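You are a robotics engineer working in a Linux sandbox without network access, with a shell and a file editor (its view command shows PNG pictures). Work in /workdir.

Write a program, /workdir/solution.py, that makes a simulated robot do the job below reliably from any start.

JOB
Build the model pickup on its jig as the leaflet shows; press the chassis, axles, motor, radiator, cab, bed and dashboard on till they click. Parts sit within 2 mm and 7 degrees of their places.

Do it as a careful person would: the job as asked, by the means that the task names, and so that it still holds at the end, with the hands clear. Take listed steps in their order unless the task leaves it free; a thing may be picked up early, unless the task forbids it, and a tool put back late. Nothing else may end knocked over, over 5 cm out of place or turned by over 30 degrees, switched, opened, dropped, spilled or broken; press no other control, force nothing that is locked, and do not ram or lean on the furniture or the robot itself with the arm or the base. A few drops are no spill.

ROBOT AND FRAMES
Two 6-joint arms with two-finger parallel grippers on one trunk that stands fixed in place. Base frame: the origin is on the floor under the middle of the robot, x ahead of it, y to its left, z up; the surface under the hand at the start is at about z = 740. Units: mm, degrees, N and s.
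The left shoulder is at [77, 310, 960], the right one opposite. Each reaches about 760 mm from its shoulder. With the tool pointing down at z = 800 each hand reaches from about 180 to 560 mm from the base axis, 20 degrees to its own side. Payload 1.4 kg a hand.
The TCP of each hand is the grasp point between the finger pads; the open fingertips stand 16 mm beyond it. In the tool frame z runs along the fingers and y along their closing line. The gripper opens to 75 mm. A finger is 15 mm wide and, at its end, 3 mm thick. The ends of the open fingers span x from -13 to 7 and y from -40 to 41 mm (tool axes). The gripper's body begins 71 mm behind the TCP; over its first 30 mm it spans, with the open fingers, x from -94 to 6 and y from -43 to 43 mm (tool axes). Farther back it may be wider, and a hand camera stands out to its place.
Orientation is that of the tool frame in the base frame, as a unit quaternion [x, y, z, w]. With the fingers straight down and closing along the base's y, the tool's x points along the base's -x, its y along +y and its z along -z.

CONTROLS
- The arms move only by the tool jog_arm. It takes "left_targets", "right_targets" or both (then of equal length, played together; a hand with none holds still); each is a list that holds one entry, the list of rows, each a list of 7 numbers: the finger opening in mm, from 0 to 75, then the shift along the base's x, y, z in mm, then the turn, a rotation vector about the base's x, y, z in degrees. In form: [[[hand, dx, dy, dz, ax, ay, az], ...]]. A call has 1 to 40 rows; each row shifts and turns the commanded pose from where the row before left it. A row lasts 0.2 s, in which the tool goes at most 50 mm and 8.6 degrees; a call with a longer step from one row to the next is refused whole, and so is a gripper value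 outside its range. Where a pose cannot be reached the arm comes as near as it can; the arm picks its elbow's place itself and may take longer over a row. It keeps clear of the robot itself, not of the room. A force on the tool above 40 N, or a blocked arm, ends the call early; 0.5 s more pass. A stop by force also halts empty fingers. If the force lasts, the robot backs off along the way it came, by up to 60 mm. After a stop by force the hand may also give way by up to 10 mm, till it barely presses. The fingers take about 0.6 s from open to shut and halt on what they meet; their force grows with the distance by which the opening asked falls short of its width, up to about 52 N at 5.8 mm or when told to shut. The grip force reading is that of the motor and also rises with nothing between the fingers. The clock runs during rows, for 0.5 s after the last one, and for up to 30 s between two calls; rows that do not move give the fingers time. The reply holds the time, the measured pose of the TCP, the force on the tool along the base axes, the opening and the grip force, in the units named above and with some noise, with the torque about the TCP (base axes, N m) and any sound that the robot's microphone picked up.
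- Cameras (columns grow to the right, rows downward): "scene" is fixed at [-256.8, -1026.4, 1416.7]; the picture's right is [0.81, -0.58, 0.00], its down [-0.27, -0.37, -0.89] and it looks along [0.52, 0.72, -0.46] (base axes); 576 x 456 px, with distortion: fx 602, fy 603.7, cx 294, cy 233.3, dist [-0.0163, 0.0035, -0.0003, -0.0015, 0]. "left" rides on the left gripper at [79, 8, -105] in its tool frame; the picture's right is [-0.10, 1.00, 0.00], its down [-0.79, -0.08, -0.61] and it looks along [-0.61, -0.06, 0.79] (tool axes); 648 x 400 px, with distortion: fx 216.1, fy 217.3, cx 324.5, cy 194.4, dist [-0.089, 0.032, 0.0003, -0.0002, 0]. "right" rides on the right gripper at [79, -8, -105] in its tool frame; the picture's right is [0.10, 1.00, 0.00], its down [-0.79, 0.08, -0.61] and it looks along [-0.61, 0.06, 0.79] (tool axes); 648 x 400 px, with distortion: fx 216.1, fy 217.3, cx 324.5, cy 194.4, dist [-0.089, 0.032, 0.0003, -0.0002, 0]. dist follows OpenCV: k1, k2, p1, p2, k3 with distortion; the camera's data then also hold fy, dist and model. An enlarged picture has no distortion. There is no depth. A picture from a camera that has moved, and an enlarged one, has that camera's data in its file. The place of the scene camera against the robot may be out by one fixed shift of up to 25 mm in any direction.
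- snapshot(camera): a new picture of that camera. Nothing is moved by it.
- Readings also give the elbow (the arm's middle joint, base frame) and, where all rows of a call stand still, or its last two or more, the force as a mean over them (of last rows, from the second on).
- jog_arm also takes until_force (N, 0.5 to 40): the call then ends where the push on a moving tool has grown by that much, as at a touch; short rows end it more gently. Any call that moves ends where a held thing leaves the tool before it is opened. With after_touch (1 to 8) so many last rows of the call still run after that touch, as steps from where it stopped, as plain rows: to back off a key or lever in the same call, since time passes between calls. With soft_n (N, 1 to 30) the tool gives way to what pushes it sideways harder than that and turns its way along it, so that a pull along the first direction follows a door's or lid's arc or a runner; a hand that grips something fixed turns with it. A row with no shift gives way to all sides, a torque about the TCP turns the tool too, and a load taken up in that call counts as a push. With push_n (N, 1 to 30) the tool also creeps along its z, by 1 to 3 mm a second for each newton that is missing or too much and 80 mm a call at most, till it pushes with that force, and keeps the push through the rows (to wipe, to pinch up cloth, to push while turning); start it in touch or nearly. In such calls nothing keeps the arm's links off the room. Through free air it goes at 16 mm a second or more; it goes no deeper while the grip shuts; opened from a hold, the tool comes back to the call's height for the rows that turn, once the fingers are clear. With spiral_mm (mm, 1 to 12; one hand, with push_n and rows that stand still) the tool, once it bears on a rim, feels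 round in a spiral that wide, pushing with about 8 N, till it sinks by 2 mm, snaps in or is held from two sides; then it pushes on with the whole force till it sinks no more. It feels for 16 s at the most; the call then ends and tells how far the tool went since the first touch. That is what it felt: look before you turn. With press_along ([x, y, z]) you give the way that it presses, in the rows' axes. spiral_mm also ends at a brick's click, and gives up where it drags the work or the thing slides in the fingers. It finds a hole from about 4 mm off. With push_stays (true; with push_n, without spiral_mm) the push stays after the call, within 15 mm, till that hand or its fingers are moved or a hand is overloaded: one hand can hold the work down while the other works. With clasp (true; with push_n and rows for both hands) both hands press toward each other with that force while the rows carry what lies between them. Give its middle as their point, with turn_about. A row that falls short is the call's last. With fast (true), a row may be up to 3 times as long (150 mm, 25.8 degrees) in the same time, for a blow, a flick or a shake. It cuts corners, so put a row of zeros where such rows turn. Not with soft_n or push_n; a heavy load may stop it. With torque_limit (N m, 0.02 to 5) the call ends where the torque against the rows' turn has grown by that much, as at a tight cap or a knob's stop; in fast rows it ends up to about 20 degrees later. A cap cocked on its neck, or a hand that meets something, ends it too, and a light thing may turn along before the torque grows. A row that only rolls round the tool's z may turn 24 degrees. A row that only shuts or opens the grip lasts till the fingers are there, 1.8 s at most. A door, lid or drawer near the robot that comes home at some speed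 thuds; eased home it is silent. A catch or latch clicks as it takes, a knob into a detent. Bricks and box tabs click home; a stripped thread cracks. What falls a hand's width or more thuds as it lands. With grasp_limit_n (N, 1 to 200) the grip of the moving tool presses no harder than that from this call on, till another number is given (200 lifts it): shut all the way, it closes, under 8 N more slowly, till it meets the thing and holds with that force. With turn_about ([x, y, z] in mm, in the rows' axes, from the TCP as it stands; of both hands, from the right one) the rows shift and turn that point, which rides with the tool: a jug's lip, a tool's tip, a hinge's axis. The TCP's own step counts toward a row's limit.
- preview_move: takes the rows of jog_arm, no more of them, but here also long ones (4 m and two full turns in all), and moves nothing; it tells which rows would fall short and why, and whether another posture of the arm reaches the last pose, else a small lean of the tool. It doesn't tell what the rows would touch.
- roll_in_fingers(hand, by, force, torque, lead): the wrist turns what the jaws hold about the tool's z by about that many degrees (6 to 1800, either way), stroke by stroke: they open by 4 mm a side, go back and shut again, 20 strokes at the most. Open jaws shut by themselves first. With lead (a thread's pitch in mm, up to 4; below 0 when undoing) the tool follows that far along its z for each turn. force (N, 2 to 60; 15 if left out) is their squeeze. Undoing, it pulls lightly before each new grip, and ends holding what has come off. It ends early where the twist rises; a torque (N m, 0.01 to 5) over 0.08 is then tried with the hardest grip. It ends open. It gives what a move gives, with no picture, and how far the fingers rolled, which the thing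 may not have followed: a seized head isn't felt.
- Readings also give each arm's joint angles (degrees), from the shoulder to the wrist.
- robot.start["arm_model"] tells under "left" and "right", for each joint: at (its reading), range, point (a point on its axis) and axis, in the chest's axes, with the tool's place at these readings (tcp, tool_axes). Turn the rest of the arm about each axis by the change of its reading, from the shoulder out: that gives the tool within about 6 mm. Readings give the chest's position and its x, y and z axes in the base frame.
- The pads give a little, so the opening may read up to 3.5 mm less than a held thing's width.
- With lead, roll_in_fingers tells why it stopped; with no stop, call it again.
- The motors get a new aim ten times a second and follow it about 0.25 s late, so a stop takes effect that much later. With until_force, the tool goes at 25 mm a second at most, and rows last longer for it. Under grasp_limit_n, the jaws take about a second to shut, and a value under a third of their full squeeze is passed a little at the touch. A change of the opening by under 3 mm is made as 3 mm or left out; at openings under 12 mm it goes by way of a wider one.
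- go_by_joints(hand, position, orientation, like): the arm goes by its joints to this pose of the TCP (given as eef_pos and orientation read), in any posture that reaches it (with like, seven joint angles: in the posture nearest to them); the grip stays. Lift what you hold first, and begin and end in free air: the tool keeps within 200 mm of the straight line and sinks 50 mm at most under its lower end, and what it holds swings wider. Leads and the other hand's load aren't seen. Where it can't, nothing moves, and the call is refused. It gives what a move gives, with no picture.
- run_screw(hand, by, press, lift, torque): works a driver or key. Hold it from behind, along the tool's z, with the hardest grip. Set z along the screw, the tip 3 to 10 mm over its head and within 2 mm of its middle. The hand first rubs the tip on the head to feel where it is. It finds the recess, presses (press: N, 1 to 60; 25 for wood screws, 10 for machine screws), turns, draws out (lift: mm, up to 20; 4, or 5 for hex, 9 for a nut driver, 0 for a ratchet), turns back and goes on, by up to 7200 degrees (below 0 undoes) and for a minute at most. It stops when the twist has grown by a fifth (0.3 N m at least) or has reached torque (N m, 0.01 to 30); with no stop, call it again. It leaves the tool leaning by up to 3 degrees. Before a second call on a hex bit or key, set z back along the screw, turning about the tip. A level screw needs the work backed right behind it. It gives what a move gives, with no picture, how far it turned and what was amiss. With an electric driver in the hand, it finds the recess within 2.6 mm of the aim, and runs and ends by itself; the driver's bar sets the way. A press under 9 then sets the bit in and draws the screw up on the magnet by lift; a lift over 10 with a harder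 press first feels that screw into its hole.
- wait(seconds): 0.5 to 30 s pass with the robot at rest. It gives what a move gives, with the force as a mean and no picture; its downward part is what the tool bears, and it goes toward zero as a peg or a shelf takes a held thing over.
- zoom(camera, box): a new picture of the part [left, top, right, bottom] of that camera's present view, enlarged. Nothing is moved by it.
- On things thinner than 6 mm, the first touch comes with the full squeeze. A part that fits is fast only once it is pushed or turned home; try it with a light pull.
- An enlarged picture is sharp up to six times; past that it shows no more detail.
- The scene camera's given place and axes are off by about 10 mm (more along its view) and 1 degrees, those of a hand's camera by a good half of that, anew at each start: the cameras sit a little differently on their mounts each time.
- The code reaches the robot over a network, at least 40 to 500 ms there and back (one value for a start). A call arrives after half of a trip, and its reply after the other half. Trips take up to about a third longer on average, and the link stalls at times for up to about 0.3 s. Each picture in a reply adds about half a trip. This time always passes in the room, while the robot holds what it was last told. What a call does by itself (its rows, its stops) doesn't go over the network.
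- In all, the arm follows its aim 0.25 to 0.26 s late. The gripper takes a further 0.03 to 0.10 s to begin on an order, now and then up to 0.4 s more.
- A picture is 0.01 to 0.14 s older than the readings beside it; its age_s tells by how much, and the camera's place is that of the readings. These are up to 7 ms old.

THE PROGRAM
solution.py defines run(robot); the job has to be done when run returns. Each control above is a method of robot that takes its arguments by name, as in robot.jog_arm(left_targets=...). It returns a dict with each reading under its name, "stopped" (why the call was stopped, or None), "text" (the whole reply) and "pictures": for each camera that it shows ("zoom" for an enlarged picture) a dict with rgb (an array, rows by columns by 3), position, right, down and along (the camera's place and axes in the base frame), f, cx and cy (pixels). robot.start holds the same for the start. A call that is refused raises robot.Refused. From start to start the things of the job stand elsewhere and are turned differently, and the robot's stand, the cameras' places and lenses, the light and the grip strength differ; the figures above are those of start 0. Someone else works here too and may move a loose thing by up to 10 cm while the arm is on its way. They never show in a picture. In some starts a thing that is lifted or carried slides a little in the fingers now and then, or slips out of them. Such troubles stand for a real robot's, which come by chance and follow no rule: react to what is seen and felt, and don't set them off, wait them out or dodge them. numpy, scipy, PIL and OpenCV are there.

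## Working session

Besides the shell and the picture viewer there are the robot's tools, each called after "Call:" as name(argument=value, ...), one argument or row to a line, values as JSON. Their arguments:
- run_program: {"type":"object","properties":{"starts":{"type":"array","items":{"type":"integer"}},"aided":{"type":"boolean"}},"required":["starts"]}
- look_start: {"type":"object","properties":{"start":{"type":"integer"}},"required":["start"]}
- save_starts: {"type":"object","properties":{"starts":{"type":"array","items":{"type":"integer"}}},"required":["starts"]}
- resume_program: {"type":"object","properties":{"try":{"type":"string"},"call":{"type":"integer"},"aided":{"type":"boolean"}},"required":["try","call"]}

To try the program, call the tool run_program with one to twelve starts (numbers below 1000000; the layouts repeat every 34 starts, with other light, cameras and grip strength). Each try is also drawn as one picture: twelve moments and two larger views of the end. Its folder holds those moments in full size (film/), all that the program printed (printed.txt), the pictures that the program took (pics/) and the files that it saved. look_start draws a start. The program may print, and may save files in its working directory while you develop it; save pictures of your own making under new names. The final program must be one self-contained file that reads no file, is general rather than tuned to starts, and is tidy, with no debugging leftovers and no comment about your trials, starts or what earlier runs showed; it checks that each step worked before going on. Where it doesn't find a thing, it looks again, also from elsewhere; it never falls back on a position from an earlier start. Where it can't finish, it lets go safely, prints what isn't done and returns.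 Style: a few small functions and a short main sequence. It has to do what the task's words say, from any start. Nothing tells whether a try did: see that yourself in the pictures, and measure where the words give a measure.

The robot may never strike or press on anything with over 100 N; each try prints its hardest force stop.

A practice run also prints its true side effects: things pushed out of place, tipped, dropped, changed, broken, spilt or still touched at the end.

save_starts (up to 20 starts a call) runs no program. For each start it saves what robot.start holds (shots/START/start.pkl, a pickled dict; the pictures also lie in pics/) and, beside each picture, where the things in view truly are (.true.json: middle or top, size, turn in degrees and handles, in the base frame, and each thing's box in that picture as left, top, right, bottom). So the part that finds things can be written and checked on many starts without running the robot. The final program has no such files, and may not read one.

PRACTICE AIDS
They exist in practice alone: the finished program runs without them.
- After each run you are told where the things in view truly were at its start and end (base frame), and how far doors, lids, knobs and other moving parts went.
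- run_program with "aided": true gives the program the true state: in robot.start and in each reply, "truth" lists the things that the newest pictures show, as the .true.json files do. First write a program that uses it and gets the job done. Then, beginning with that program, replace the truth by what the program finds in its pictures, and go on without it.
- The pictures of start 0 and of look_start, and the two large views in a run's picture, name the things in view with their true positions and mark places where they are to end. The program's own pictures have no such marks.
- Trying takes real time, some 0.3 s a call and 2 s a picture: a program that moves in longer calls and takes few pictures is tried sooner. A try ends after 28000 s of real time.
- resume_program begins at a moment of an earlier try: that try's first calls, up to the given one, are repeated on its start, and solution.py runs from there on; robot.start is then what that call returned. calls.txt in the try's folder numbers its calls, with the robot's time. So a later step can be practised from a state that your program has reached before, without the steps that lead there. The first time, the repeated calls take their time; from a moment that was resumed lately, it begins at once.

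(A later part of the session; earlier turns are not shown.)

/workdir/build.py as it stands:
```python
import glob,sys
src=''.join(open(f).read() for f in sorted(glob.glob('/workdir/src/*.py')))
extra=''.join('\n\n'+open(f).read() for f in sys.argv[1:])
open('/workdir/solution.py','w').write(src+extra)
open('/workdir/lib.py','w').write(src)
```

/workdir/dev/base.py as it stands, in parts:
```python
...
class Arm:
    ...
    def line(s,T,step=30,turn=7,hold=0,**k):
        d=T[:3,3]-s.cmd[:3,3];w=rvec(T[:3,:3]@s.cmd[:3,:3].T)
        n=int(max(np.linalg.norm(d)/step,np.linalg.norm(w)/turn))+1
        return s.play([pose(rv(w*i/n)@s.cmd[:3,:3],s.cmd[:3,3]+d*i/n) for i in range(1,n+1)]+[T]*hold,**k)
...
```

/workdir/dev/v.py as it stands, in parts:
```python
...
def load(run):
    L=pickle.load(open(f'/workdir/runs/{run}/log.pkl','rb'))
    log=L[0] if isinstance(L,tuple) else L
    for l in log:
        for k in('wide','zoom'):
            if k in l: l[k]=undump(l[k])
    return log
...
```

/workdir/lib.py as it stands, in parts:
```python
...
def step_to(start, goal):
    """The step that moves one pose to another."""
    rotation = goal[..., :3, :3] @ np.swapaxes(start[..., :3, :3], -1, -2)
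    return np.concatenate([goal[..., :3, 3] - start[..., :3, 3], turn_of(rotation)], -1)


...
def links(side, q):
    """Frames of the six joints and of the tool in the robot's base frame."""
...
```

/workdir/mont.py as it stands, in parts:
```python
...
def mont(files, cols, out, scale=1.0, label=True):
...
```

```bash
cd /workdir; cat src/11_planning.py src/12_handling.py dev/common.py dev/x9.py
```

```text
# ---------------------------------------------------------------- planning grips

STAND_OFF, REGRIP_COST = 35, 12


def pad_area(shape, tool, width):
    """The smaller of the two areas in which the pads bear on a shape."""
    x, y, z = apply(inv(tool), shape.skin[:, :3]).T
    under = (z < 16) & (z > -13) & (x < 6) & (x > -7 + 0.86 * (z - 16))
    return min(shape.skin[under & (abs(side * y - width / 2) < 0.8), 6].sum() for side in (1, -1))


@lru_cache(None)
def grips_of(kind):
    """All ways to hold a kind of part: the tool's poses in its frame, the widths and the costs."""
    found = []
    for axis, width, cost, *places in kind.grips:
        frame, hand = pose(rotation=Rotation.align_vectors([axis], [Y])[0].as_matrix()), hand_shape(round(width + 2))
        for place, angle, flip in itertools.product(places, range(0, 360, 10), TWO_WAYS):
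            for depth in (17.5, 15, 12.5, 8, 3):
                tool = pose(place) @ frame @ spin(1, angle) @ flip @ pose((1, 0, -depth))
                if room_in(hand, tool, kind.shape.cloud, 1) < 0.3:
                    break
                area = pad_area(kind.shape, tool, width)
                found += [(tool, width, cost + 100 / area)] if area >= 20 else []
    return tuple(map(np.array, zip(*found)))


def eased(tools):
    """Leaning tool poses turned toward the upright about their closing line: a part may be let go a little tipped."""
    lean = np.degrees(np.arctan2(-tools[..., 2, 0], -tools[..., 2, 2]))
    return tools @ spin(1, np.where(abs(lean) > 25, 10 * np.sign(lean), 0))


class Stage:
    """Poses in which a part may be taken or left, and what each grip of each arm costs there."""

    def __init__(self, bench, part, frames, way=Z, care=1, tipped=False):
        self.arms, self.shape, self.frames, self.way = bench.arms, part.kind.shape, frames, way
        self.points, (grips, self.widths, _) = bench.points(part), grips_of(part.kind)
        self.tools, self.grips = (eased if tipped else np.array)(frames[:, None] @ grips), grips
        self.costs, self.openings = np.full((len(frames), len(self.arms), len(grips)), np.inf), {}
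        where, which = np.nonzero(self.tools[..., 2, 2] < -0.3)
        clear = room_below(hand_shape(40).outline, self.tools[where, which]) > 1.2
        where, which = where[clear], which[clear]
        tools = self.tools[where, which]
        lean = np.degrees(np.arccos(-tools[:, 2, 2].clip(-1, 1)))
        for k, arm in enumerate(self.arms):
            margin = np.min([joint_margin(arm.rough_joints(near)) for near in self.near(tools)], 0)
            cost = 5 * np.exp(-margin.clip(0) / 5) + care * ((lean / 35) ** 2 + (lean / 45) ** 4)
            self.costs[where, k, which] = np.where(margin > 2, cost, np.inf)

    def near(self, tools):
        """The tool's poses at the part, drawn back empty, and lifted with it."""
        return tools, tools @ pose(-STAND_OFF * Z), moved(tools, STAND_OFF * self.way * (1 if self.way[2] > 0.5 else 0.7))

    def check(self, where, arm, which):
        """Adds the cost of a lack of room, and finds the opening that leaves most; tells whether that was news."""
        if (where, arm, which) in self.openings:
            return False
        tool, width, part = self.tools[where, which], self.widths[which], inv(self.grips[which])
        at, back, lifted = self.near(tool)
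        points = self.points[((self.points - apply(tool, (0, 0, -60))) ** 2).sum(1) < 170 ** 2]
        room = min(*(room_in(hand_shape(round(width)), frame, points, 6) for frame in (at, (at + lifted) / 2, lifted)),
                   room_in(self.shape, lifted @ part, points, 6), room_at_trunk(self.arms[arm], np.array([at, back, lifted])).min() - 1.5)
        opened, points = (-np.inf, 0), np.r_[points, apply(tool @ part, self.shape.cloud)]
        for opening in sorted({min(OPEN, round(width + 2 * slack)) for slack in (7, 4, 2.5, 1.5)}, reverse=True):
            hand = hand_shape(opening)
            if room > 0.5 and opened[0] < min(room, (opening - width) / 2):
                opened = max(opened, (min(room, *(room_in(hand, frame, points, 6) for frame in (at, (at + back) / 2, back))), opening))
        room = min(opened[0], room_below(hand_shape(max(opened[1], round(width))).outline, tool) + 1.5)
        self.costs[where, arm, which] += 8 * np.exp(-room / 1.5) if room > 0.5 else np.inf
        self.openings[where, arm, which] = opened[1]
        return True

    def check_all(self):
        for entry in np.argwhere(np.isfinite(self.costs)):
            self.check(*entry)


@dataclass
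class Move:
    """A part is taken in one pose and left in another; the openings are those of the fingers there."""
    arm: Arm
    grip: np.ndarray
    width: float
    source: np.ndarray
    target: np.ndarray
    openings: tuple
    last: bool


def cheapest_route(grip_costs, start, goal, leave=None, take=None):
    """The cost of the cheapest route, and its stops as (stage, pose, arm, grip)."""
    arrival = goal.costs.min(0) + grip_costs
    values, stations = [arrival], []
    for _ in range(3 if leave else 0):
        stations.append((take.costs + values[-1]).min((1, 2)) + REGRIP_COST)
        values.append(np.minimum(arrival, (leave.costs + stations[-1][:, None, None]).min(0) + grip_costs))
    totals = start.costs + values.pop()
    where, *how = np.unravel_index(totals.argmin(), totals.shape)
    route = [(start, where, *how)]
    while stations:
        onward, after = leave.costs[:, how[0], how[1]] + stations.pop(), values.pop()
        if onward.min() >= goal.costs[:, how[0], how[1]].min():
            break
        where = onward.argmin()
        route.append((leave, where, *how))
        how = np.unravel_index((take.costs[where] + after).argmin(), after.shape)
        route.append((take, where, *how))
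    return totals.min(), route + [(goal, goal.costs[:, how[0], how[1]].argmin(), *how)]


def checked_route(grip_costs, *stages):
    while True:
        cost, route = cheapest_route(grip_costs, *stages)
        if cost == np.inf or not any([stage.check(*entry) for stage, *entry in route]):
            return cost, route


def free_spots(bench, part, count=7):
    """Roomy spots on the mat within easy reach."""
    spots = np.array([(x, y, 0.0) for x in range(30, 331, 15) for y in range(-330, 331, 15)])
    room = cKDTree(bench.points(part)[:, :2]).query(spots[:, :2])[0] - part.kind.shape.radius
    ahead = apply(inv(bench.arms[0].calibration.base), spots)[:, 0]
    worth, found = np.minimum(room, 60) - 0.1 * abs(ahead - 370) - 100 * (room < 12), []
    while len(found) < count and worth.max() > -50:
        found.append(spots[worth.argmax()])
        worth[norm(spots - found[-1], axis=1) < 100] = -100
    return np.array(found).reshape(-1, 3)


def resting_poses(bench, part):
    rests = np.array([rest for k, (rest, steadiness) in enumerate(part.kind.rests) if k == 0 or steadiness > 15])
    return (spin(2, np.arange(0, 360, 30), free_spots(bench, part)[:, None])[:, :, None] @ rests).reshape(-1, 4, 4)


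def plan(bench, part, targets, way=Z):
    """The first move on the cheapest route of a part to one of the targets, by way of the mat if need be."""
    grips, widths, grip_costs = grips_of(part.kind)
    start, goal = Stage(bench, part, part.pose @ part.kind.turns), Stage(bench, part, targets, way, care=2)
    cost, route = checked_route(grip_costs, start, goal)
    if cost > REGRIP_COST + 5:
        start.check_all(), goal.check_all()
        frames = resting_poses(bench, part)
        cost, route = checked_route(grip_costs, start, goal, Stage(bench, part, frames, tipped=True), Stage(bench, part, frames))
    if cost == np.inf:
        return None
    (_, first, arm, which), (stage, second, _, _) = route[:2]
    return Move(bench.arms[arm], grips[which], widths[which], start.frames[first], stage.tools[second, which] @ inv(grips[which]),
                (start.openings[first, arm, which], stage.openings[second, arm, which]), stage is goal)


# ---------------------------------------------------------------- looking closely

def close_up(arm, view, shape, frame, margin=8):
    """An enlarged picture of a shape, from where the view was just taken."""
    points = shape.outline + margin * unit(shape.outline - shape.middle)
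    return arm.enlarge(view, view.pixels(apply(frame, points)))


def look_closely(bench, thing, count):
    """Wide and enlarged pictures of a thing from so many sides, taken by the nearer arm if it can."""
    wide, close = [], []
    for arm in sorted(bench.arms, key=lambda arm: norm(apply(arm.calibration.base, shoulder(arm.side)) - thing.middle)):
        tools = bench.vantages(arm, [thing.middle], 140 + thing.kind.shape.radius) if len(wide) < count else ()
        for _ in range(count - len(wide) if len(tools) else 0):
            view = bench.go_and_look(arm, tools, [thing.middle], wide)
            if view and view.sure:
                wide.append(view)
                close.append(close_up(arm, view, thing.kind.shape, thing.pose))
    return wide, close


def inspect(bench, part):
    """Makes sure how a loose part lies, also if it has been moved a little; tells whether it is there."""
    kind = part.kind
    for _ in range(3):
        wide, close = look_closely(bench, part, 2)
        space = Space(wide + close, part.middle[:2] - 130, part.middle[:2] + 130)
        others = [thing for thing in bench.things if thing is not part and (thing.kind, kind) != (RACK, WHEEL)]
        guesses = [part.pose] + [guess for _, guess in space.guesses(kind, space.unexplained(others), 3)]
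        guesses += [stepped(kind.shape, guess, np.r_[0, 0, 0, 180 * Z]) for guess in guesses if kind is not WHEEL]
        found = [examine(kind, guess, wide + close, bench.around(part), 2) for guess in guesses]
        best = max(found, key=lambda thing: thing.evidence - 99 * any(clash(thing, other) for other in others))
        if best.quality < 0.45:
            return False
        shift = norm(best.middle - part.middle)
        part.pose, part.spread, part.quality = best.pose, best.spread, best.quality
        if shift < 8:
            return True
    return False


def fit_here(bench, arm, thing, spread):
    """Fits a thing to an enlarged picture taken where the arm is; gives its pose and the share of its edges found."""
    view = close_up(arm, arm.look(), thing.kind.shape, thing.pose)
    frame, _, support = fit(thing.kind.shape, thing.pose, [view], spread, bench.around(thing))
    return frame, support


def in_axes(frame, *sigmas):
    """A doubt given along a frame's axes, in those of the world."""
    axes = np.kron(np.eye(2), frame[:3, :3])
    return axes @ doubt(*sigmas) @ axes.T


def fit_load(bench, arm, *sigmas):
    """Fits the load to an enlarged picture, with doubts along the tool's axes; gives its pose in the tool's frame."""
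    wide, shape = arm.look(), arm.load.kind.shape
    view = close_up(arm, wide, shape, arm.tool @ arm.held)
    frame, _, support = fit(shape, arm.tool @ arm.held, [view], in_axes(arm.tool, *sigmas), bench.around(arm.load))
    return inv(arm.tool) @ frame, support


# ---------------------------------------------------------------- handling parts

def let_go(arm, opening):
    """Opens the fingers and draws them back."""
    arm.grip(opening, 1)
    arm.load = None
    arm.straight(arm.tool @ pose(-STAND_OFF * Z), stride=10)


def pick(bench, part, move):
    """Takes a part up; tells whether it is in the fingers."""
    arm, part.pose = move.arm, move.source
    arm.opening = move.openings[0]
    bench.travel(arm, part.pose @ move.grip @ pose(-STAND_OFF * Z))
    frame, support = fit_here(bench, arm, part, doubt(1, 1, 0.3, 0.5, 0.5, 1))
    if support < 0.45 or norm(frame[:3, 3] - part.pose[:3, 3]) > 3:
        return False
    part.pose = frame
    arm.straight(part.pose @ move.grip @ pose(-5 * Z), stride=8, rest=2)
    arm.nudge(part.pose @ move.grip, rest=2)
    arm.grip(0, 1)
    off = step_to(pose(), inv(arm.tool) @ part.pose @ move.grip) * (1, 0, 1, 0, 1, 0)
    arm.hold(part, moved(pose(), off) @ inv(move.grip))
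    if abs(arm.gap - move.width + 1) > 3:
        let_go(arm, move.openings[0])
        return False
    arm.hold(part, fit_load(bench, arm, 0.4, 0.8, 0.4, 0.7, 0.7, 1)[0])
    return arm.straight(moved(arm.tool, STAND_OFF * Z))


def set_down(bench, move):
    """Leaves the load on the mat."""
    arm, part = move.arm, move.arm.load
    target = moved(move.target, -room_below(part.kind.shape.outline, move.target) * Z)
    bench.travel(arm, moved(target, 25 * Z) @ inv(arm.held))
    fit_load(bench, arm, 1.5, 0.2, 1.5, 0.3, 3, 0.3)
    arm.straight(moved(target, 5 * Z) @ inv(arm.held), stride=8, rest=2)
    arm.nudge(moved(target, -0.5 * Z) @ inv(arm.held), rest=2)
    part.pose = arm.tool @ arm.held
    let_go(arm, move.openings[1])
    part.pose = settled(part.kind, part.pose)


def settled(kind, frame):
    """The pose in which a part comes to rest when it is let go in this one."""
    rests = np.array([rest for rest, _ in kind.rests])[:, None] @ kind.turns
    up = max(rests[..., 2, :3].reshape(-1, 3), key=lambda up: up @ frame[2, :3])
    frame = stepped(kind.shape, frame, np.r_[0, 0, 0, Rotation.align_vectors([Z], [frame[:3, :3] @ up])[0].as_rotvec(degrees=True)])
    return moved(frame, -room_below(kind.shape.outline, frame) * Z)


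def press(arm, force, way, point):
    """Pushes against the way, ever harder up to the force or till something clicks; then eases off."""
    posture, clicks = arm.q, arm.clicks
    for stage in np.arange(force, 0, -6)[::-1]:
        if arm.clicks == clicks:
            arm.through([arm.pushing(posture, -stage * way, point)], stride=8, rest=1)
    arm.through([posture], stride=15, rest=1)
    return arm.clicks > clicks


def mount(bench, slot, move, way):
    """Puts the load into its slot; tells whether it went in."""
    arm, part = move.arm, move.arm.load

    def tool_at(height):
        return moved(move.target, height * way) @ inv(arm.held)

    bench.travel(arm, tool_at(slot.depth + 16))
    fit_load(bench, arm, 1.5, 0.2, 1.5, 0.3, 3, 0.3)
    arm.straight(tool_at(slot.depth + 6), stride=5, rest=2)
    arm.look()
    for height in (slot.depth + 1, *np.arange(slot.depth - 3, -2, -4)):
        arm.nudge(tool_at(height), rest=2)
        print("   down", height, step_to(tool_at(0), arm.tool), arm.force)
    clicked = press(arm, 34 if slot.clicks else 10, way, move.target[:3, 3])
    arm.look()
    print("   pressed", clicked, step_to(tool_at(0), arm.tool), arm.force)
    let_go(arm, move.openings[1])
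    part.pose, part.loose = move.target, False
    fit_here(bench, arm, part, doubt(1, 1, 1, 1, 1, 1))
    return True
import pickle,time
np.set_printoptions(precision=2,suppress=True,linewidth=200)
SURVEY=[(310,200,970,0,-5,0),(330,330,940,50,-5,0),(300,120,930,-50,-5,15),(380,220,920,0,15,-20),(350,80,900,100,0,0),(330,60,900,-60,20,0),(330,200,880,90,20,15),(360,150,900,0,-15,20)]
def park(a): a.through([joints_for(a.side,tool_down((250,-430*a.side,1000),0,0))])
def up(a,h=170):
    T=a.tool
    if T[2,3]<h-5: a.through([a.joints(moved(T,(0,0,h-T[2,3])))],rest=0)
def calibrate(a,truths=None):
    s=a.side;V=[]
    for (x,y,z,yaw,lean,sw) in SURVEY:
        a.through([joints_for(s,tool_down((x,-y*s,z),yaw*s,lean,sw*s))]);V.append(a.look())
    return V
def vantage(a,p,az,lean,dist=170,upangle=20,sw=0):
    T=tool_down((0,0,0),az,lean,sw);C=T@a.calibration.mount
    ray=C[:3,:3]@np.array([0,-np.sin(np.radians(upangle)),np.cos(np.radians(upangle))])
    T[:3,3]=np.asarray(p,float)-ray*dist-C[:3,3]
    return T
HANDPTS=np.array([(x,y,z) for x,z in ((7,16),(-13,16),(-94,-71),(6,-71),(-94,-101),(-44,-166),(-100,-200),(-10,-200),(90,-105)) for y in ((-40,40) if z>0 else (-70,70) if z>-102 else (-35,35))])
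def safe(a,T,low=48):
    P=apply(T,HANDPTS);B=apply(inv(a.calibration.base),P)
    q=a.joints(T)
    return P[:,2].min()>low and not ((P[:,0]>320+0.3*P[:,2])&(abs(P[:,1])<240)).any() and not ((B[:,0]<175)&(B[:,2]<900)).any() and joint_margin(q)>4 and not ((P[:,1]<-340)&(P[:,0]>300)&(P[:,2]<110)).any()
class Spy:
    """keeps the truth lists of the replies"""
    def __init__(s,robot): s.r=robot;s.start=robot.start;s.truth=list(robot.start.get('truth',[]));s.Refused=robot.Refused;s.n=0
    def __getattr__(s,k):
        f=getattr(s.r,k)
        def g(*a,**kw):
            s.n+=1;r=f(*a,**kw)
            if k in('snapshot','zoom'):
                for t in r.get('truth',[]):
                    s.truth=[u for u in s.truth if not(u['name']==t['name'] and norm(np.subtract(u['centre'],t['centre']))<12)]+[t]
            return r
        return g
def dump(v): return dict(v.__dict__)
def world_offset(R,L):
    o=np.mean([apply(a.calibration.base,shoulder(a.side))-shoulder(a.side) for a in(R,L)],0)
    return np.array([np.round((o[0]+237)/50)*50-237,np.round((o[1]-90)/50)*50+90,-746])
def save_state(bench,name='state.pkl',**more):
    st=dict(things=[(t.kind.name,t.pose,t.spread,t.quality,t.loose) for t in bench.things],clutter=bench.clutter,
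            arms=[{k:v for k,v in a.__dict__.items() if k not in('robot','calibration','reply','load')} for a in bench.arms],cal=[a.calibration.__dict__ for a in bench.arms],**more)
    pickle.dump(st,open(name,'wb'))
def load_state(robot,name):
    st=pickle.load(open(name,'rb'));arms=[]
    for d,c in zip(st['arms'],st['cal']):
        a=Arm.__new__(Arm);a.__dict__.update(d);a.robot=robot;a.clicks=0;a.load=None;a.calibration=Calibration(a.side);a.calibration.__dict__.update(c);arms.append(a)
    b=Bench(arms);K={k.name:k for k in KINDS};b.things=[Thing(K[n],*r) for n,*r in st['things']];b.clutter=st['clutter']
    return b,st

def overlay(view,things,gamma=0.75,col=(0,255,0)):
    im=(255*(view.rgb[...,::-1]/255)**gamma).astype(np.uint8).copy()
    for k,(shape,frame) in enumerate(things):
        e=shape.seen_edges(apply(inv(frame),view.camera[:3,3]));P=apply(frame,e[:,:3])
        ok=in_sight(view,P,[t for j,t in enumerate(things) if j!=k]);T=e[:,4:7]@frame[:3,:3].T*e[:,3:4]*0.22
        for a,b in zip(view.pixels(P-T)[ok],view.pixels(P+T)[ok]):
            cv2.line(im,tuple((a*16).round().astype(int).tolist()),tuple((b*16).round().astype(int).tolist()),col,1,cv2.LINE_AA,4)
    return np.ascontiguousarray(im[::-1,::-1])
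SHOTS=[]
def show(tag,view,things,text=''):
    im=overlay(view,things);name='%03d_%s'%(len(SHOTS),tag.replace(' ','_'))
    for c,w in(((0,0,0),3),((0,255,255),1)): cv2.putText(im,name+' '+text,(3,14),0,.5,c,w)
    cv2.imwrite(name+'.jpg',im);d={k:v for k,v in view.__dict__.items() if k not in('tones','odds','hand')};d['gap_tool']=[(None,f) for _,f in view.hand]
    SHOTS.append((name,d,[f for _,f in things]));pickle.dump(SHOTS[-1],open(name+'.pkl','wb'))
def kind_of(shape): return [k for k in KINDS if k.shape is shape][0]
def describe(T):
    lean=np.degrees(np.arctan2(T[2,0],-T[2,2]));return '%d/%d'%(round(np.degrees(np.arctan2(-T[1,0],-T[0,0]))),round(-lean))
def watch():
    """saves an overlay for each fit made outside of a search"""
    import sys;g=globals();f0=g['fit'];i0=g['inspect'];l0=g['look_closely'];last=[]
    def f(shape,guess,views,spread,around=()):
        r=f0(shape,guess,views,spread,around);who=sys._getframe(1).f_code.co_name
        if who!='examine':
            if who in('fit_here','fit_load'): who=sys._getframe(2).f_code.co_name
            d=step_to(guess@pose(shape.middle),r[0]@pose(shape.middle));t='q%.2f %s'%(r[2],d.round(1))
            for v in views: show(who+'_'+kind_of(shape).name,v,[(shape,r[0])],t)
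            print('   fit',len(SHOTS)-1,who,kind_of(shape).name,t,'' if views[0].sure else 'UNSURE')
        return r
    def l(*a,**k): r=l0(*a,**k);last[:]=r[1];return r
    def i(bench,part):
        old=part.pose;r=i0(bench,part)
        for v in last: show('inspect_'+part.kind.name,v,[(part.kind.shape,part.pose)],'q%.2f'%part.quality)
        print('   inspect',len(SHOTS)-1,part.kind.name,r,'q%.2f'%part.quality,step_to(old,part.pose).round(1));return r
    g['fit'],g['inspect'],g['look_closely']=f,i,l
def odd(r):
    return [l for l in r['text'].splitlines() if not l.startswith(('left_','right_','clock','chest','left joints','right joints'))]
import json
ARG=json.load(open('/workdir/dev/arg.json'))
def run(robot):
    robot=Spy(robot);watch()
    if ARG['state']: b,st=load_state(robot,'/workdir/runs/'+ARG['state']);robot.n=st['calls']
    else:
        b=Bench([Arm(robot,'right'),Arm(robot,'left')]);get_bearings(b);take_stock(b);st={}
    jig=[t for t in b.things if t.kind is JIG][0]
    if not st.get('step'): inspect(b,jig)
    for n,slot in enumerate(leaflet_steps()):
        if n<st.get('step',0) or n in ARG.get('skip',[]): continue
        if n>ARG['last']: break
        save_state(b,'state%d.pkl'%n,calls=robot.n,step=n);print('STEP',n,slot.kind.name,'call',robot.n)
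        goal=jig.pose@slot.place;way=jig.pose[:3,:3]@slot.way
        part=min((t for t in b.things if t.kind is slot.kind and t.loose),key=lambda t:norm(t.middle-goal[:3,3]))
        for hop in range(4):
            if not inspect(b,part): break
            m=plan(b,part,goal@slot.kind.turns,way)
            if m is None: print('NO PLAN');break
            print('  ',m.arm.name,m.width,m.openings,describe(m.source@m.grip),describe(m.target@m.grip),m.last)
            if not pick(b,part,m): print('   no pick',m.arm.gap,m.arm.reply['stopped']);continue
            print('   gap',m.arm.gap,'held',step_to(pose(),m.arm.held@m.grip).round(1))
            if m.last: mount(b,slot,m,way);break
            set_down(b,m)
    save_state(b,'state%d.pkl'%n,calls=robot.n,step=n);print('END',n,'call',robot.n)
```

```bash
cd /workdir; cat src/09_finding.py; cat dev/fr.py; ls dev; cat dev/x10.py
```

```text
# ---------------------------------------------------------------- finding things

# Mean and spread of log(red / green), log(blue / green) and log(green), each against the mat's.
PAINTS = np.array([(-0.11, -0.37, -0.7, 0.05, 0.10, 0.55), (-0.11, -0.40, 0.7, 0.05, 0.07, 0.30), (-0.09, -0.33, 0.2, 0.06, 0.16, 0.60),
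                   (-0.12, -0.36, 0.4, 0.05, 0.09, 0.55), (1.00, -0.45, -0.7, 0.45, 0.28, 0.70), (0.12, -1.40, 0.0, 0.13, 0.45, 0.80),
                   (0.15, -0.85, 0.1, 0.09, 0.17, 0.65), (0.02, -0.65, 0.2, 0.10, 0.14, 0.80), (-0.5, -0.08, 0.2, 0.15, 0.11, 0.60),
                   (-0.23, -0.30, 0.1, 0.08, 0.13, 0.45)], np.float32)
BACKGROUNDS = np.array([(0, 0, 0, 0.035, 0.07, 0.25), (0.02, 0.06, -0.5, 0.04, 0.08, 0.3), (-0.02, -0.62, 0.6, 0.05, 0.09, 0.3)], np.float32)
EDGE_WAYS = np.r_[spin(2, np.arange(8) * 22.5)[:, :3, 0], [Z]]
CELL, LEVEL = 2, 3
RIMS = (-X, 0, 0), (Y, MAT_HALF_WIDTH, 0), (-Y, MAT_HALF_WIDTH, 0), (-X, TABLE_RIM, -MAT_THICKNESS)


def paint_odds(view):
    """For each pixel and paint, how much more it looks like that paint than like the bare bench (0 to 1);
    last, how much it looks like the bare bench."""
    if not hasattr(view, "odds"):
        red, green, blue = np.moveaxis(np.log(cv2.GaussianBlur(view.rgb, (0, 0), 0.7).astype(np.float32) + 4) - view.mat, -1, 0)
        hues = red - green, blue - green, green
        *paints, lit, shaded, wood = (np.exp(-0.5 * sum(((hue - mean) / spread) ** 2 for hue, mean, spread in zip(hues, row, row[3:])))
                                      for row in np.r_[PAINTS, BACKGROUNDS])
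        bare = 3 * (lit + shaded + wood)
        view.odds = (255 * np.dstack([paint / (paint + bare * (k != WOOD) + 0.05) for k, paint in enumerate(paints)]
                                     + [bare / (bare + 0.1)])).astype(np.uint8)
    return view.odds


def clues(view):
    """The paints' odds and the strength of edges along each of the edge ways, as planes of a picture, all
    weighed by how well the pixels see the bench; last, that weight."""
    rows, columns = np.indices(view.size[::-1], np.float32)
    rays = unit(np.dstack([(np.dstack([columns, rows]) - view.centre) / view.focal, 1 + 0 * rows])).astype(np.float32)
    down = -rays @ view.camera[2, :3].astype(np.float32)
    weight = np.clip((down - 0.4) / 0.35, 0, 1) * down * np.float32(view.focal[0] / view.camera[2, 3])
    weight *= cv2.erode(view.shown, np.ones((7, 7)))
    dx, dy = (cv2.Sobel(tones(view), -1, *order, scale=1 / 8) for order in ((1, 0), (0, 1)))
    xx, yy, xy = ((a * b).sum(2) for a, b in ((dx, dx), (dy, dy), (dx, dy)))
    strength, angle = np.sqrt(xx + yy), np.arctan2(2 * xy, xx - yy) / 2
    strength = np.maximum(strength - 0.6 * cv2.blur(strength, (9, 9)) - 0.015, 0)
    across = unit(np.cross(rays, np.dstack([-np.sin(angle), np.cos(angle), 0 * angle])))
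    ways = (EDGE_WAYS @ view.camera[:3, :3]).T.astype(np.float32)
    match = np.maximum(1 - (across @ ways) ** 2 / (0.16 * (1.02 - (rays @ ways) ** 2)), 0)
    width = 2 * round(1.2 * view.focal[0] / view.camera[2, 3]) + 1
    edges = cv2.dilate(match * (255 * strength / (strength + 0.04))[..., None], cv2.getStructuringElement(cv2.MORPH_ELLIPSE, (width, width)))
    return np.dstack([paint_odds(view), edges, 1 + 0 * rows]) * weight[..., None]


class Space:
    """What the views show, on average, in each cell of the space just over a part of the bench."""

    def __init__(self, views, low, high):
        self.low, size = np.array(low, float), tuple(np.subtract(high, low).astype(int) // CELL)
        self.places = np.dstack(np.meshgrid(*(start + CELL * np.arange(count) for start, count in zip(low, size))))
        heights = np.arange(-MAT_THICKNESS, 49, LEVEL)
        sums = np.zeros((len(heights), size[1], size[0], len(PAINTS) + len(EDGE_WAYS) + 2), np.float32)
        for view in map(View.straightened, views):
            planes, lens = clues(view), view.lens @ inv(view.camera)[:3]
            for total, z in zip(sums, heights):
                warp = lens @ np.array([[CELL, 0, low[0]], [0, CELL, low[1]], [0, 0, z], [0, 0, 1]])
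                total += cv2.warpPerspective(planes, warp, size, flags=cv2.INTER_LINEAR | cv2.WARP_INVERSE_MAP)
        means = np.moveaxis(sums[..., :-1] / (sums[..., -1:] + 0.1), -1, 1).astype(np.uint8)
        self.ground, steps = ground(self.places), MAT_THICKNESS // LEVEL
        self.cells = np.ascontiguousarray(np.where(self.ground == 0, means[steps:], means[:-steps]))
        self.seen = (sums[steps, ..., -1] > 0.3) & (self.places[..., 0] > -TABLE_RIM - 12)

    def beside(self, things, margin):
        """The cells that lie by a margin outside of the things' footprints."""
        covered = np.zeros(self.seen.shape, np.uint8)
        for thing in things:
            cv2.fillConvexPoly(covered, np.rint((thing.footprint - self.low) / CELL).astype(np.int32), 1)
        return cv2.distanceTransform(1 - covered, cv2.DIST_L2, 3) * CELL > margin

    def unexplained(self, things):
        """The cells in or near which there is something other than the things."""
        bare = cv2.erode(self.cells[1:5, len(PAINTS)].min(0), np.ones((3, 3))) > 150
        return self.seen & ~bare & self.beside(things, 4)

    def clutter(self, things):
        """Points of whatever else stands here: no view sees the bare bench through them."""
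        solid = (self.cells[1:, len(PAINTS)] < 25) & self.seen & self.beside(things, 12) & (self.places[..., 0] > 5 - TABLE_RIM)
        solid = np.array([cv2.morphologyEx(level.astype(np.uint8), cv2.MORPH_OPEN, np.ones((3, 3))) for level in solid])
        levels = np.cumprod(solid, 0).sum(0)[::2, ::2]
        tops = np.where(levels == len(solid), 90, (levels + 1) * LEVEL) * (levels > 0)
        return np.vstack([np.c_[self.places[::2, ::2][tops > z], np.full((tops > z).sum(), z + 3)] for z in range(0, 90, 6)])

    def match(self, marks, yaws, cells):
        """The mean of the planes at the marks (x, y, z, plane), turned by the yaws and set at the cells."""
        turns, which = np.unique(yaws, return_inverse=True)
        dx, dy, level = np.moveaxis(np.rint(apply(spin(2, turns), marks[:, :3]) / (CELL, CELL, LEVEL)), -1, 0)
        first = len(PAINTS) + 1
        planes = np.where((marks[:, 3] >= first) & (marks[:, 3] < first + 8),
                          first + np.rint(marks[:, 3] - first + turns[:, None] / 22.5) % 8, marks[:, 3])
        offsets = (np.stack([level, planes, dy, dx], -1) @ self.cells.strides).astype(np.int32)
        total = np.zeros(np.broadcast_shapes(which.shape, cells.shape), np.int16)
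        for offset in offsets.T:
            total += self.cells.take(offset[which] + cells, mode="clip")
        return total / np.float32(255 * len(marks))

    def scores(self, kind, rest, wanted):
        """For the wanted cells, how well a kind of thing in one of its rests fits there, and at which yaw."""
        frame, marks = kind.rests[rest][0], pattern(kind, rest)
        alike = np.sum((frame @ kind.turns)[:, 2, :3] @ frame[2, :3] > 0.99)
        yaws = np.linspace(0, 360 / alike, int(np.clip(1.6 * kind.shape.radius, 36, 120) / alike) + 2)[:-1, None]
        cells = np.flatnonzero(wanted).astype(np.int32)[None]
        for every, keep in ((12, 40000), (4, 6000), (1, 6000)):
            on_edges, on_skin, beside = (self.match(some[every // 2::every], yaws, cells) for some in marks)
            score = (on_edges + 0.5 * (on_skin - beside)).ravel()
            best = np.argpartition(-score, min(keep, len(score) - 1))[:keep]
            yaws, cells = (np.broadcast_to(values, on_edges.shape).ravel()[best] for values in (yaws, cells))
        order = np.argsort(score[best])
        found = np.zeros((2, wanted.size))
        found[:, cells[order]] = score[best][order], yaws[order]
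        return found.reshape(2, *wanted.shape)

    def guesses(self, kind, wanted, count):
        """The most likely poses of a kind of thing with its middle over the wanted cells."""
        paint = np.bincount(pattern(kind, 0)[1][:, 3].astype(int)).argmax()
        width = 2 * int(kind.shape.radius / CELL / 2) + 1
        wanted = wanted & (cv2.dilate(self.cells[1:8, paint].max(0), np.ones((width, width))) > 60)
        found = []
        for rest, (frame, _) in enumerate(kind.rests if wanted.any() else ()):
            score, yaw = self.scores(kind, rest, wanted)
            found += [(score[at] + 0.03 * (rest == 0), spin(2, yaw[at], (*self.places[at], self.ground[at])) @ frame)
                      for at in map(tuple, np.argwhere((score > 0.25) & (score >= cv2.dilate(score, np.ones((9, 9))))))]
        return sorted(found, key=lambda guess: -guess[0])[:count]


def spread_out(rows, weights, count):
    """So many of the rows, drawn evenly by their weights."""
    return rows[np.searchsorted(np.cumsum(weights), (np.arange(count) + 0.5) / count * weights.sum())]


@lru_cache(None)
def pattern(kind, rest):
    """Marks (x, y, z, plane) for a thing at rest as seen from above: on its edges, on its skin, and beside it."""
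    shape, frame = kind.shape, kind.rests[rest][0]
    ways = np.r_[[Z], (spin(2, np.arange(15, 360, 60)) @ spin(1, 30))[:, :3, 2]]
    eyes = apply(inv(frame), 1000 * ways)
    edges = np.vstack([shape.seen_edges(eye) for eye in eyes])
    along, places = edges[:, 4:7] @ frame[:3, :3].T, apply(frame, edges[:, :3])
    upright = abs(along[:, 2]) > 0.85
    way = np.where(upright, 8, np.degrees(np.arctan2(along[:, 1], along[:, 0])) / 22.5 % 8 * 0.999)
    weights = edges[:, 3] * np.where(upright, 0.5, abs(along[:, 2]) < 0.45) * (places[:, 2] < 48)
    on_edges = spread_out(np.c_[places, len(PAINTS) + 1 + way], weights, 80)
    skins = [shape.seen_skin(eye, 3) for eye in eyes]
    weights = np.concatenate([skin[:, 3:6] @ unit(eye) for skin, eye in zip(skins, eyes)]).clip(0)
    skin = np.vstack(skins)
    places = apply(frame, skin[:, :3])
    on_skin = spread_out(np.c_[places, skin[:, 7]], weights * (places[:, 2] < 48), 50)
    beside = np.repeat(on_edges[:, :3], 8, 0) + 5 * np.tile(spin(2, np.arange(0, 360, 45))[:, :3, 0], (len(on_edges), 1))
    covered = np.mean([shape.hides(apply(inv(frame), beside - 100 * way), eye) for way, eye in zip(ways, eyes)], 0)
    paint = np.bincount(on_skin[:, 3].astype(int)).argmax()
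    return on_edges, on_skin, spread_out(np.c_[beside, np.full(len(beside), paint)], (covered < 0.3) * (1 - covered), 40)


def best_views(views, points, count):
    """The views that together show the points best: sharply, wholly and from different sides."""
    middle = points.mean(0)
    ways = np.array([view.camera[:3, 3] - middle for view in views])
    worth = np.array([view.focal[0] * view.inside(view.pixels(points)).mean() ** 3 for view in views]) / norm(ways, axis=1)
    worth = np.sqrt(worth) * np.clip(unit(ways)[:, 2] - 0.2, 0.01, 0.5)
    checked, chosen = np.zeros(len(views), bool), []
    while len(chosen) < count and worth.max() > 0.02:
        k = worth.argmax()
        if checked[k]:
            chosen.append(views[k])
            worth *= 1 - np.exp(12 * (unit(ways) @ unit(ways[k]) - 1))
        else:
            worth[k] *= in_sight(views[k], points, ()).mean() ** 3
            checked[k] = True
    return chosen


def paint_support(shape, frame, views, around):
    """How well the pictures' colours agree with those of the shape, from 0 to 1."""
    total = np.array([0, 1e-6])
    for view in views:
        eye = apply(inv(frame), view.camera[:3, 3])
        skin = shape.seen_skin(eye, len(shape.skin) // 400 + 1)
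        skin = skin[in_sight(view, apply(frame, skin[:, :3]), around)]
        column, row = np.rint(view.pixels(apply(frame, skin[:, :3]))).astype(int).T
        weight = (skin[:, 3:6] * unit(eye - skin[:, :3])).sum(1)
        total += weight @ paint_odds(view)[row, column, skin[:, 7].astype(int)] / 255, weight.sum()
    return total[0] / total[1]


def ways_to_lie(shape, frame):
    """A pose, and the same tipped over the mat's rim or the table's edge if it is near them; each with its doubt."""
    middle, found = apply(frame, shape.middle), []
    corners = apply(frame, shape.outline)
    for outward, rim, height in RIMS:
        beyond = corners @ outward - rim
        if beyond.min() < 4 and middle @ outward - rim > -6:
            for tilt in (0, 11, 22):
                tipped = stepped(shape, frame, np.r_[0, 0, 0, tilt * np.cross(Z, outward)])
                lowest = (apply(tipped, shape.outline)[:, 2].min() + MAT_THICKNESS) if tilt and not height else 0
                found.append((moved(tipped, -lowest * Z), doubt(2.5, 2.5, 2.5, 5, 5, 6)))
    loose = np.clip(shape.radius / 25, 1.5, 6)
    spread = doubt(loose, loose, 2 if shape is WHEEL.shape else 0.6, *np.minimum((1, 1, 5), np.array((50, 50, 200)) / shape.radius))
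    return found or [(frame @ pose(shift * Y), spread) for shift in (range(-50, 51, 20) if shape is LEAFLET.shape else (0,))]


def examine(kind, guess, views, around, count=4):
    """The thing that fits the views best near a guess, with the quality of its fit."""
    shape, fits = kind.shape, []
    points = apply(guess, shape.cloud[::len(shape.cloud) // 30])
    views = best_views(views, points[points[:, 2] < 120], count)
    for start, spread in ways_to_lie(shape, guess) if views else ():
        frame, spread, support = fit(shape, start, views, spread, around)
        fits.append(Thing(kind, frame, spread, support + 0.3 * (paint_support(shape, frame, views, around) - 0.6)))
    return max(fits, key=lambda thing: thing.quality, default=Thing(kind, guess))


def clash(first, second):
    """Whether two things cannot both be there."""
    (low, high), (other_low, other_high) = first.heights, second.heights
    if {first.kind, second.kind} == {WHEEL, RACK} or low > other_high or other_low > high:
        return False
    shared = cv2.intersectConvexConvex(first.footprint, second.footprint)[0]
    return shared > 0.25 * min(cv2.contourArea(first.footprint), cv2.contourArea(second.footprint))


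def choose(candidates, missing):
    """The candidates that together explain the pictures best, with no more of a kind than are missing."""
    candidates = [thing for thing in candidates if thing.quality > 0.45]
    if not candidates:
        return []
    rows = [[thing.kind is kind for thing in candidates] for kind in missing]
    rows += [[thing in pair for thing in candidates] for pair in itertools.combinations(candidates, 2) if clash(*pair)]
    most = [*missing.values(), *[1] * (len(rows) - len(missing))]
    gains = np.array([thing.evidence for thing in candidates])
    taken = milp(-gains, integrality=1, bounds=(0, 1), constraints=(np.array(rows, float), 0, most)).x
    return [thing for thing, share in zip(candidates, taken) if share > 0.5]


def find_things(space, views, missing, known):
    """Finds things, so many of each kind as are missing, beside those that are known."""
    candidates, found = [], []
    for _ in range(3):
        there = known + found
        for kind, count in missing.items():
            wanted = space.unexplained([thing for thing in there if (thing.kind, kind) != (RACK, WHEEL)]) if kind.grips else space.seen
            for _, guess in space.guesses(kind, wanted, count + 2):
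                candidate = examine(kind, guess, views, [(thing.kind.shape, thing.pose) for thing in there])
                if not any(clash(candidate, thing) for thing in known):
                    candidates.append(candidate)
        found = choose(candidates, missing)
        if sum(thing.quality > 0.57 for thing in found) == sum(missing.values()):
            break
    return found
import pickle,numpy as np,cv2,sys
sys.path.insert(0,'/workdir');from mont import mont
log=pickle.load(open('/workdir/runs/020_start11/log.pkl','rb'));ims=[]
for side in(-1,1):
  L=[l for l in log if l[0]==side]
  for j in range(6):
    im=np.full((250,250,3),255,np.uint8);P=lambda x,y:(int(125+x*100),int(125-y*130))
    for g in np.arange(-1,1.1,.2): cv2.line(im,P(-2,g),P(2,g),(225,)*3);cv2.line(im,P(g,-2),P(g,2),(225,)*3)
    cv2.line(im,P(-2,0),P(2,0),(0,0,0));cv2.line(im,P(0,-2),P(0,2),(0,0,0))
    for s,n,rest,d,aim,q0,q1,_ in L: cv2.circle(im,P(q1[j]-q0[j],aim[j]-q1[j]),2,{1:(0,0,255),2:(0,160,0),4:(255,0,0)}[n],-1 if rest else 1)
    cv2.putText(im,'%d j%d'%(side,j),(3,14),0,.5,(0,0,0));ims.append(im)
mont(ims,6,'../m.png',1)
__pycache__
a.txt
an1.py
an2.py
an3.py
arg.json
b.txt
base.py
calclose.py
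calfit.py
cam.py
common.py
det.py
det2.py
fitall.py
fr.py
grid.py
hand.py
hand2.py
inv.py
inv0.png
inv10.png
inv15.png
inv18.png
inv3.png
inv4.png
inv5.png
inv6.png
inv7.png
inv8.png
leaf.py
parts.txt
plan.out
plan.py
plan2.py
plan3.py
pose_axle.pkl
pose_bed.pkl
pose_bumper.pkl
pose_cab.pkl
pose_chassis.pkl
pose_dashboard.pkl
pose_jig.pkl
pose_motor.pkl
pose_rack.pkl
pose_radiator.pkl
pose_roll_bar.pkl
pose_seat.pkl
pose_tank.pkl
pose_wheel.pkl
pose_windshield.pkl
poses.pkl
sets.py
show.py
tune.py
v.py
w0.png
w4.png
w7.png
w8.png
x1.py
x10.py
x2.py
x3.py
x4.py
x5.py
x6.py
x7.py
x8.py
x9.py
def run(robot):
    robot=Spy(robot);b,st=load_state(robot,'/workdir/runs/013_start11/state.pkl');R,L=b.arms;rng=np.random.default_rng(0);log=[]
    for a,T in ((L,tool_down((200,80,90),0,10)),(R,tool_down((240,-80,90),60,10))):
        b.travel(a,T);aim0=aim=joints_for(a.side,a.aim);way=np.ones(6)
        for k in range(90):
            way=np.where(rng.random(6)<.3,-way,way);way=np.where(abs(aim-aim0)>3,-np.sign(aim-aim0),way)
            d=way*rng.choice([0,.1,.2,.4,.8],6);n=rng.choice([1,2,4]);rest=rng.choice([0,2])
            qs=[aim+d*(i+1)/n for i in range(n)];q0=a.q;a.through(qs,rest=rest);aim=qs[-1]
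            log.append((a.side,n,rest,d,aim,q0,a.q,a.reply[a.name+'_joint angles']))
        print(a.reply[a.name+'_eef_pos'],a.reply[a.name+'_orientation'],a.reply[a.name+'_joint angles'])
    pickle.dump(log,open('log.pkl','wb'))
```

```bash
cd /workdir; cat > dev/fr2.py <<'E'
import pickle,numpy as np,cv2,sys
sys.path.insert(0,'/workdir');from mont import mont
log=pickle.load(open('/workdir/runs/020_start11/log.pkl','rb'));ims=[]
L=[l for l in log if l[0]==-1][:60]
for j in range(6):
    im=np.full((150,1200,3),255,np.uint8);A=np.array([l[4][j] for l in L]);Q=np.array([l[6][j] for l in L]);m=(A.max()+A.min())/2;s=130/max(np.ptp(A),1)
    P=lambda k,y:(int(10+k*19.5),int(75-(y-m)*s))
    for k in range(len(L)):
        if k: cv2.line(im,P(k-1,A[k-1]),P(k,A[k]),(0,0,0));cv2.line(im,P(k-1,Q[k-1]),P(k,Q[k]),(0,0,255))
        cv2.circle(im,P(k,Q[k]),2,(0,0,255),-1)
    cv2.putText(im,'j%d range %.1f'%(j,np.ptp(A)),(3,14),0,.5,(0,0,0));ims.append(im)
mont(ims,1,'m.png',1)
np.set_printoptions(precision=2,suppress=True,linewidth=200)
for l in L[:14]: print(l[1],l[2],l[3],l[6]-l[5],l[4]-l[6])
E
python dev/fr2.py
```

```text
2 2 [ 0.2 -0.4 -0.8 -0.4  0.4  0.2] [ 0.02 -0.1  -0.4  -0.67  0.5   0.41] [ 0.14 -0.06 -0.36  0.06  0.11  0.12]
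2 0 [ 0.   0.8 -0.   0.2  0.  -0.1] [ 0.01  0.31 -0.23  0.22  0.1  -0.1 ] [ 0.13  0.43 -0.13  0.04  0.02  0.12]
4 2 [-0.2 -0.8 -0.8  0.8  0.1 -0.4] [-0.08 -0.03 -0.66  0.84  0.29 -0.1 ] [ 0.01 -0.34 -0.26 -0.01 -0.18 -0.18]
2 0 [-0.2 -0.2  0.4  0.8  0.  -0.8] [-0.14 -0.44  0.29  0.78 -0.04 -1.03] [-0.05 -0.1  -0.15  0.01 -0.14  0.06]
2 2 [-0.1 -0.1  0.4  0.4  0.  -0. ] [-0.07 -0.39  1.17 -0.16 -0.04  0.18] [-0.08  0.19 -0.92  0.56 -0.11 -0.13]
4 0 [-0.8  0.2  0.8 -0.4  0.4  0.1] [-0.71 -0.01  0.47 -0.33  0.26 -0.03] [-0.17  0.4  -0.59  0.5   0.03  0.01]
2 0 [-0.8 -0.  -0.4 -0.8 -0.   0.1] [-0.89  0.23 -0.94  0.06 -0.02  0.01] [-0.08  0.17 -0.05 -0.37  0.05  0.1 ]
1 0 [-0.8 -0.4 -0.1 -0.8 -0.4  0.8] [-0.61 -0.24  0.4  -1.24 -0.11  0.75] [-0.27  0.01 -0.55  0.07 -0.23  0.15]
1 2 [-0.4 -0.4 -0.8 -0.8 -0.   0. ] [-0.59 -0.28 -1.07 -0.45 -0.33  0.19] [-0.08 -0.11 -0.29 -0.27  0.1  -0.04]
2 2 [ 0.1 -0.   0.2 -0.8 -0.1  0.8] [ 0.15 -0.15  0.38 -1.19  0.17  0.68] [-0.13  0.04 -0.47  0.12 -0.16  0.08]
4 2 [ 0.4  0.2  0.  -0.8  0.4  0. ] [ 0.25 -0.01 -0.06 -0.8   0.33  0.07] [ 0.02  0.26 -0.41  0.12 -0.1   0.01]
2 0 [ 0.8 -0.8  0.1  0.   0.2  0.8] [ 0.63  0.02 -0.49  0.41 -0.08  0.52] [ 0.19 -0.56  0.18 -0.3   0.18  0.29]
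4 0 [ 0.1 -0.8  0.1  0.1 -0.  -0. ] [ 0.08 -1.13  0.53 -0.43  0.01  0.04] [ 0.21 -0.24 -0.24  0.23  0.17  0.25]
2 0 [ 0.2 -0.8  0.8  0.4  0.4 -0.8] [ 0.28 -0.75  0.62  0.33  0.42 -0.23] [ 0.14 -0.29 -0.06  0.3   0.15 -0.33]
```

View /workdir/m.png

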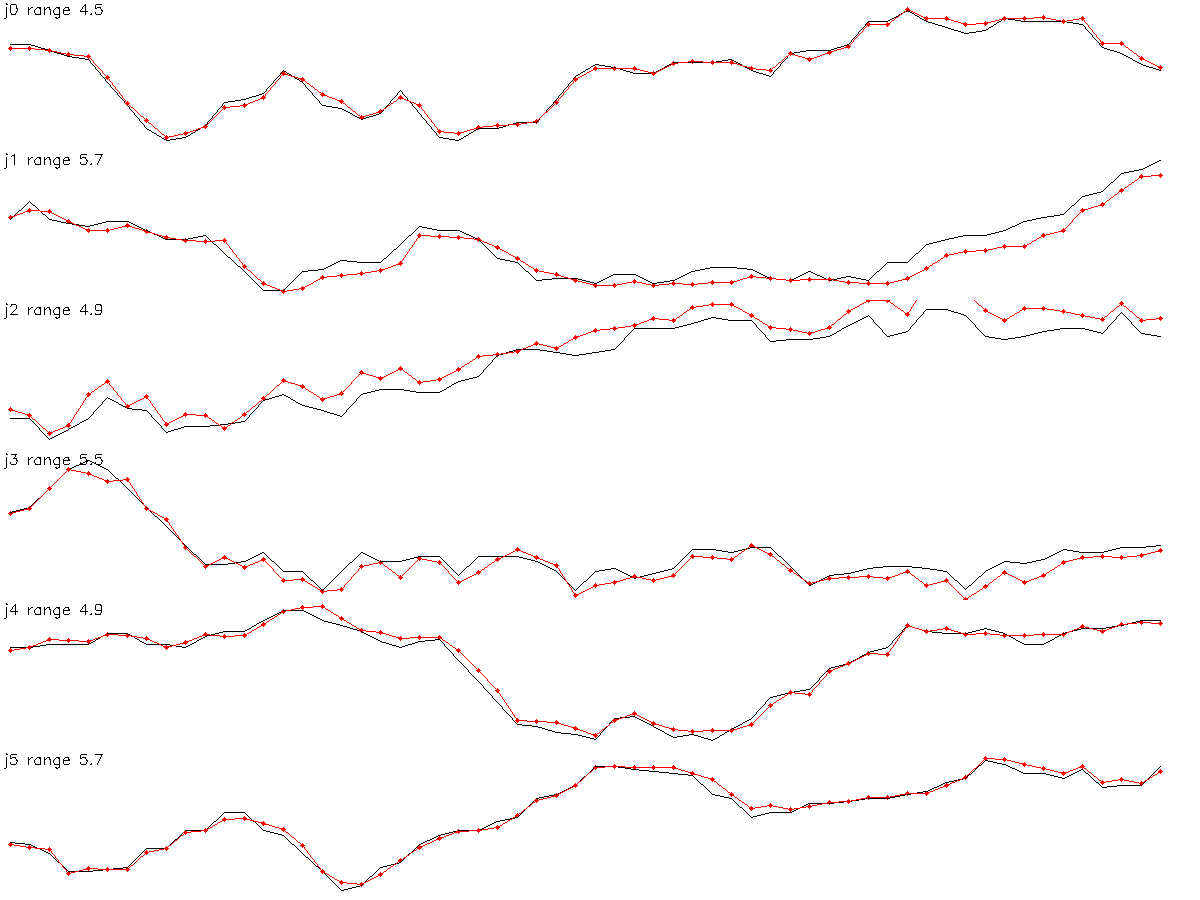

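```bash
cd /workdir; python build.py; cat > dev/fr3.py <<'E'
import pickle,numpy as np,cv2,sys
sys.path.insert(0,'/workdir');from mont import mont
from lib import *
np.set_printoptions(precision=2,suppress=True,linewidth=200)
log=pickle.load(open('/workdir/runs/020_start11/log.pkl','rb'));ims=[]
for side in(-1,1):
  L=[l for l in log if l[0]==side]
  A=links(side,np.array([l[4] for l in L]))[-1];Q=links(side,np.array([l[6] for l in L]))[-1];Q0=links(side,np.array([l[5] for l in L]))[-1]
  E=step_to(Q,A);M=step_to(Q0,Q);print(E.mean(0),E.std(0))
  EJ=np.array([l[4]-l[6] for l in L]);print(np.corrcoef(EJ.T))
  J=np.array([l[7] for l in L]);print('reported-derived',(J[:,[0,1,3,4,5,6]]-np.array([l[6] for l in L])).std(0),(J[:,[0,1,3,4,5,6]]-np.array([l[6] for l in L])).mean(0))
  for j in range(6):
    im=np.full((250,250,3),255,np.uint8);k=(1,1,1,8,8,8)[j];P=lambda x,y:(int(125+x*20*k/2),int(125-y*25*k))
    for g in np.arange(-5,6)/k: cv2.line(im,P(-20,g),P(20,g),(225,)*3)
    cv2.line(im,P(-20,0),P(20,0),(0,0,0));cv2.line(im,P(0,-20),P(0,20),(0,0,0))
    for l,e,m in zip(L,E,M): cv2.circle(im,P(m[j],e[j]),2,{1:(0,0,255),2:(0,160,0),4:(255,0,0)}[l[1]],-1 if l[2] else 1)
    cv2.putText(im,'%d c%d'%(side,j),(3,14),0,.5,(0,0,0));ims.append(im)
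mont(ims,6,'m.png',1)
E
python dev/fr3.py
```

```text
[ 1.24 -0.71  0.42 -0.08  0.01 -0.06] [1.04 1.35 2.23 0.28 0.35 0.23]
[[ 1.   -0.3   0.09 -0.13  0.22  0.07]
 [-0.3   1.   -0.52  0.56  0.11 -0.33]
 [ 0.09 -0.52  1.   -0.8   0.09  0.17]
 [-0.13  0.56 -0.8   1.   -0.11 -0.28]
 [ 0.22  0.11  0.09 -0.11  1.   -0.03]
 [ 0.07 -0.33  0.17 -0.28 -0.03  1.  ]]
reported-derived [0.04 0.06 0.09 0.08 0.05 0.05] [ 0.02 -0.07  0.07 -0.02  0.01  0.02]
[-0.31  0.92  0.48  0.04 -0.03  0.09] [1.14 1.11 2.36 0.26 0.32 0.24]
[[ 1.    0.22 -0.02  0.05  0.19 -0.03]
 [ 0.22  1.   -0.41  0.44  0.06 -0.25]
 [-0.02 -0.41  1.   -0.85 -0.08  0.08]
 [ 0.05  0.44 -0.85  1.    0.04 -0.04]
 [ 0.19  0.06 -0.08  0.04  1.    0.13]
 [-0.03 -0.25  0.08 -0.04  0.13  1.  ]]
reported-derived [0.04 0.06 0.11 0.1  0.06 0.06] [-0.01 -0.06  0.07 -0.01 -0.01 -0.  ]
```

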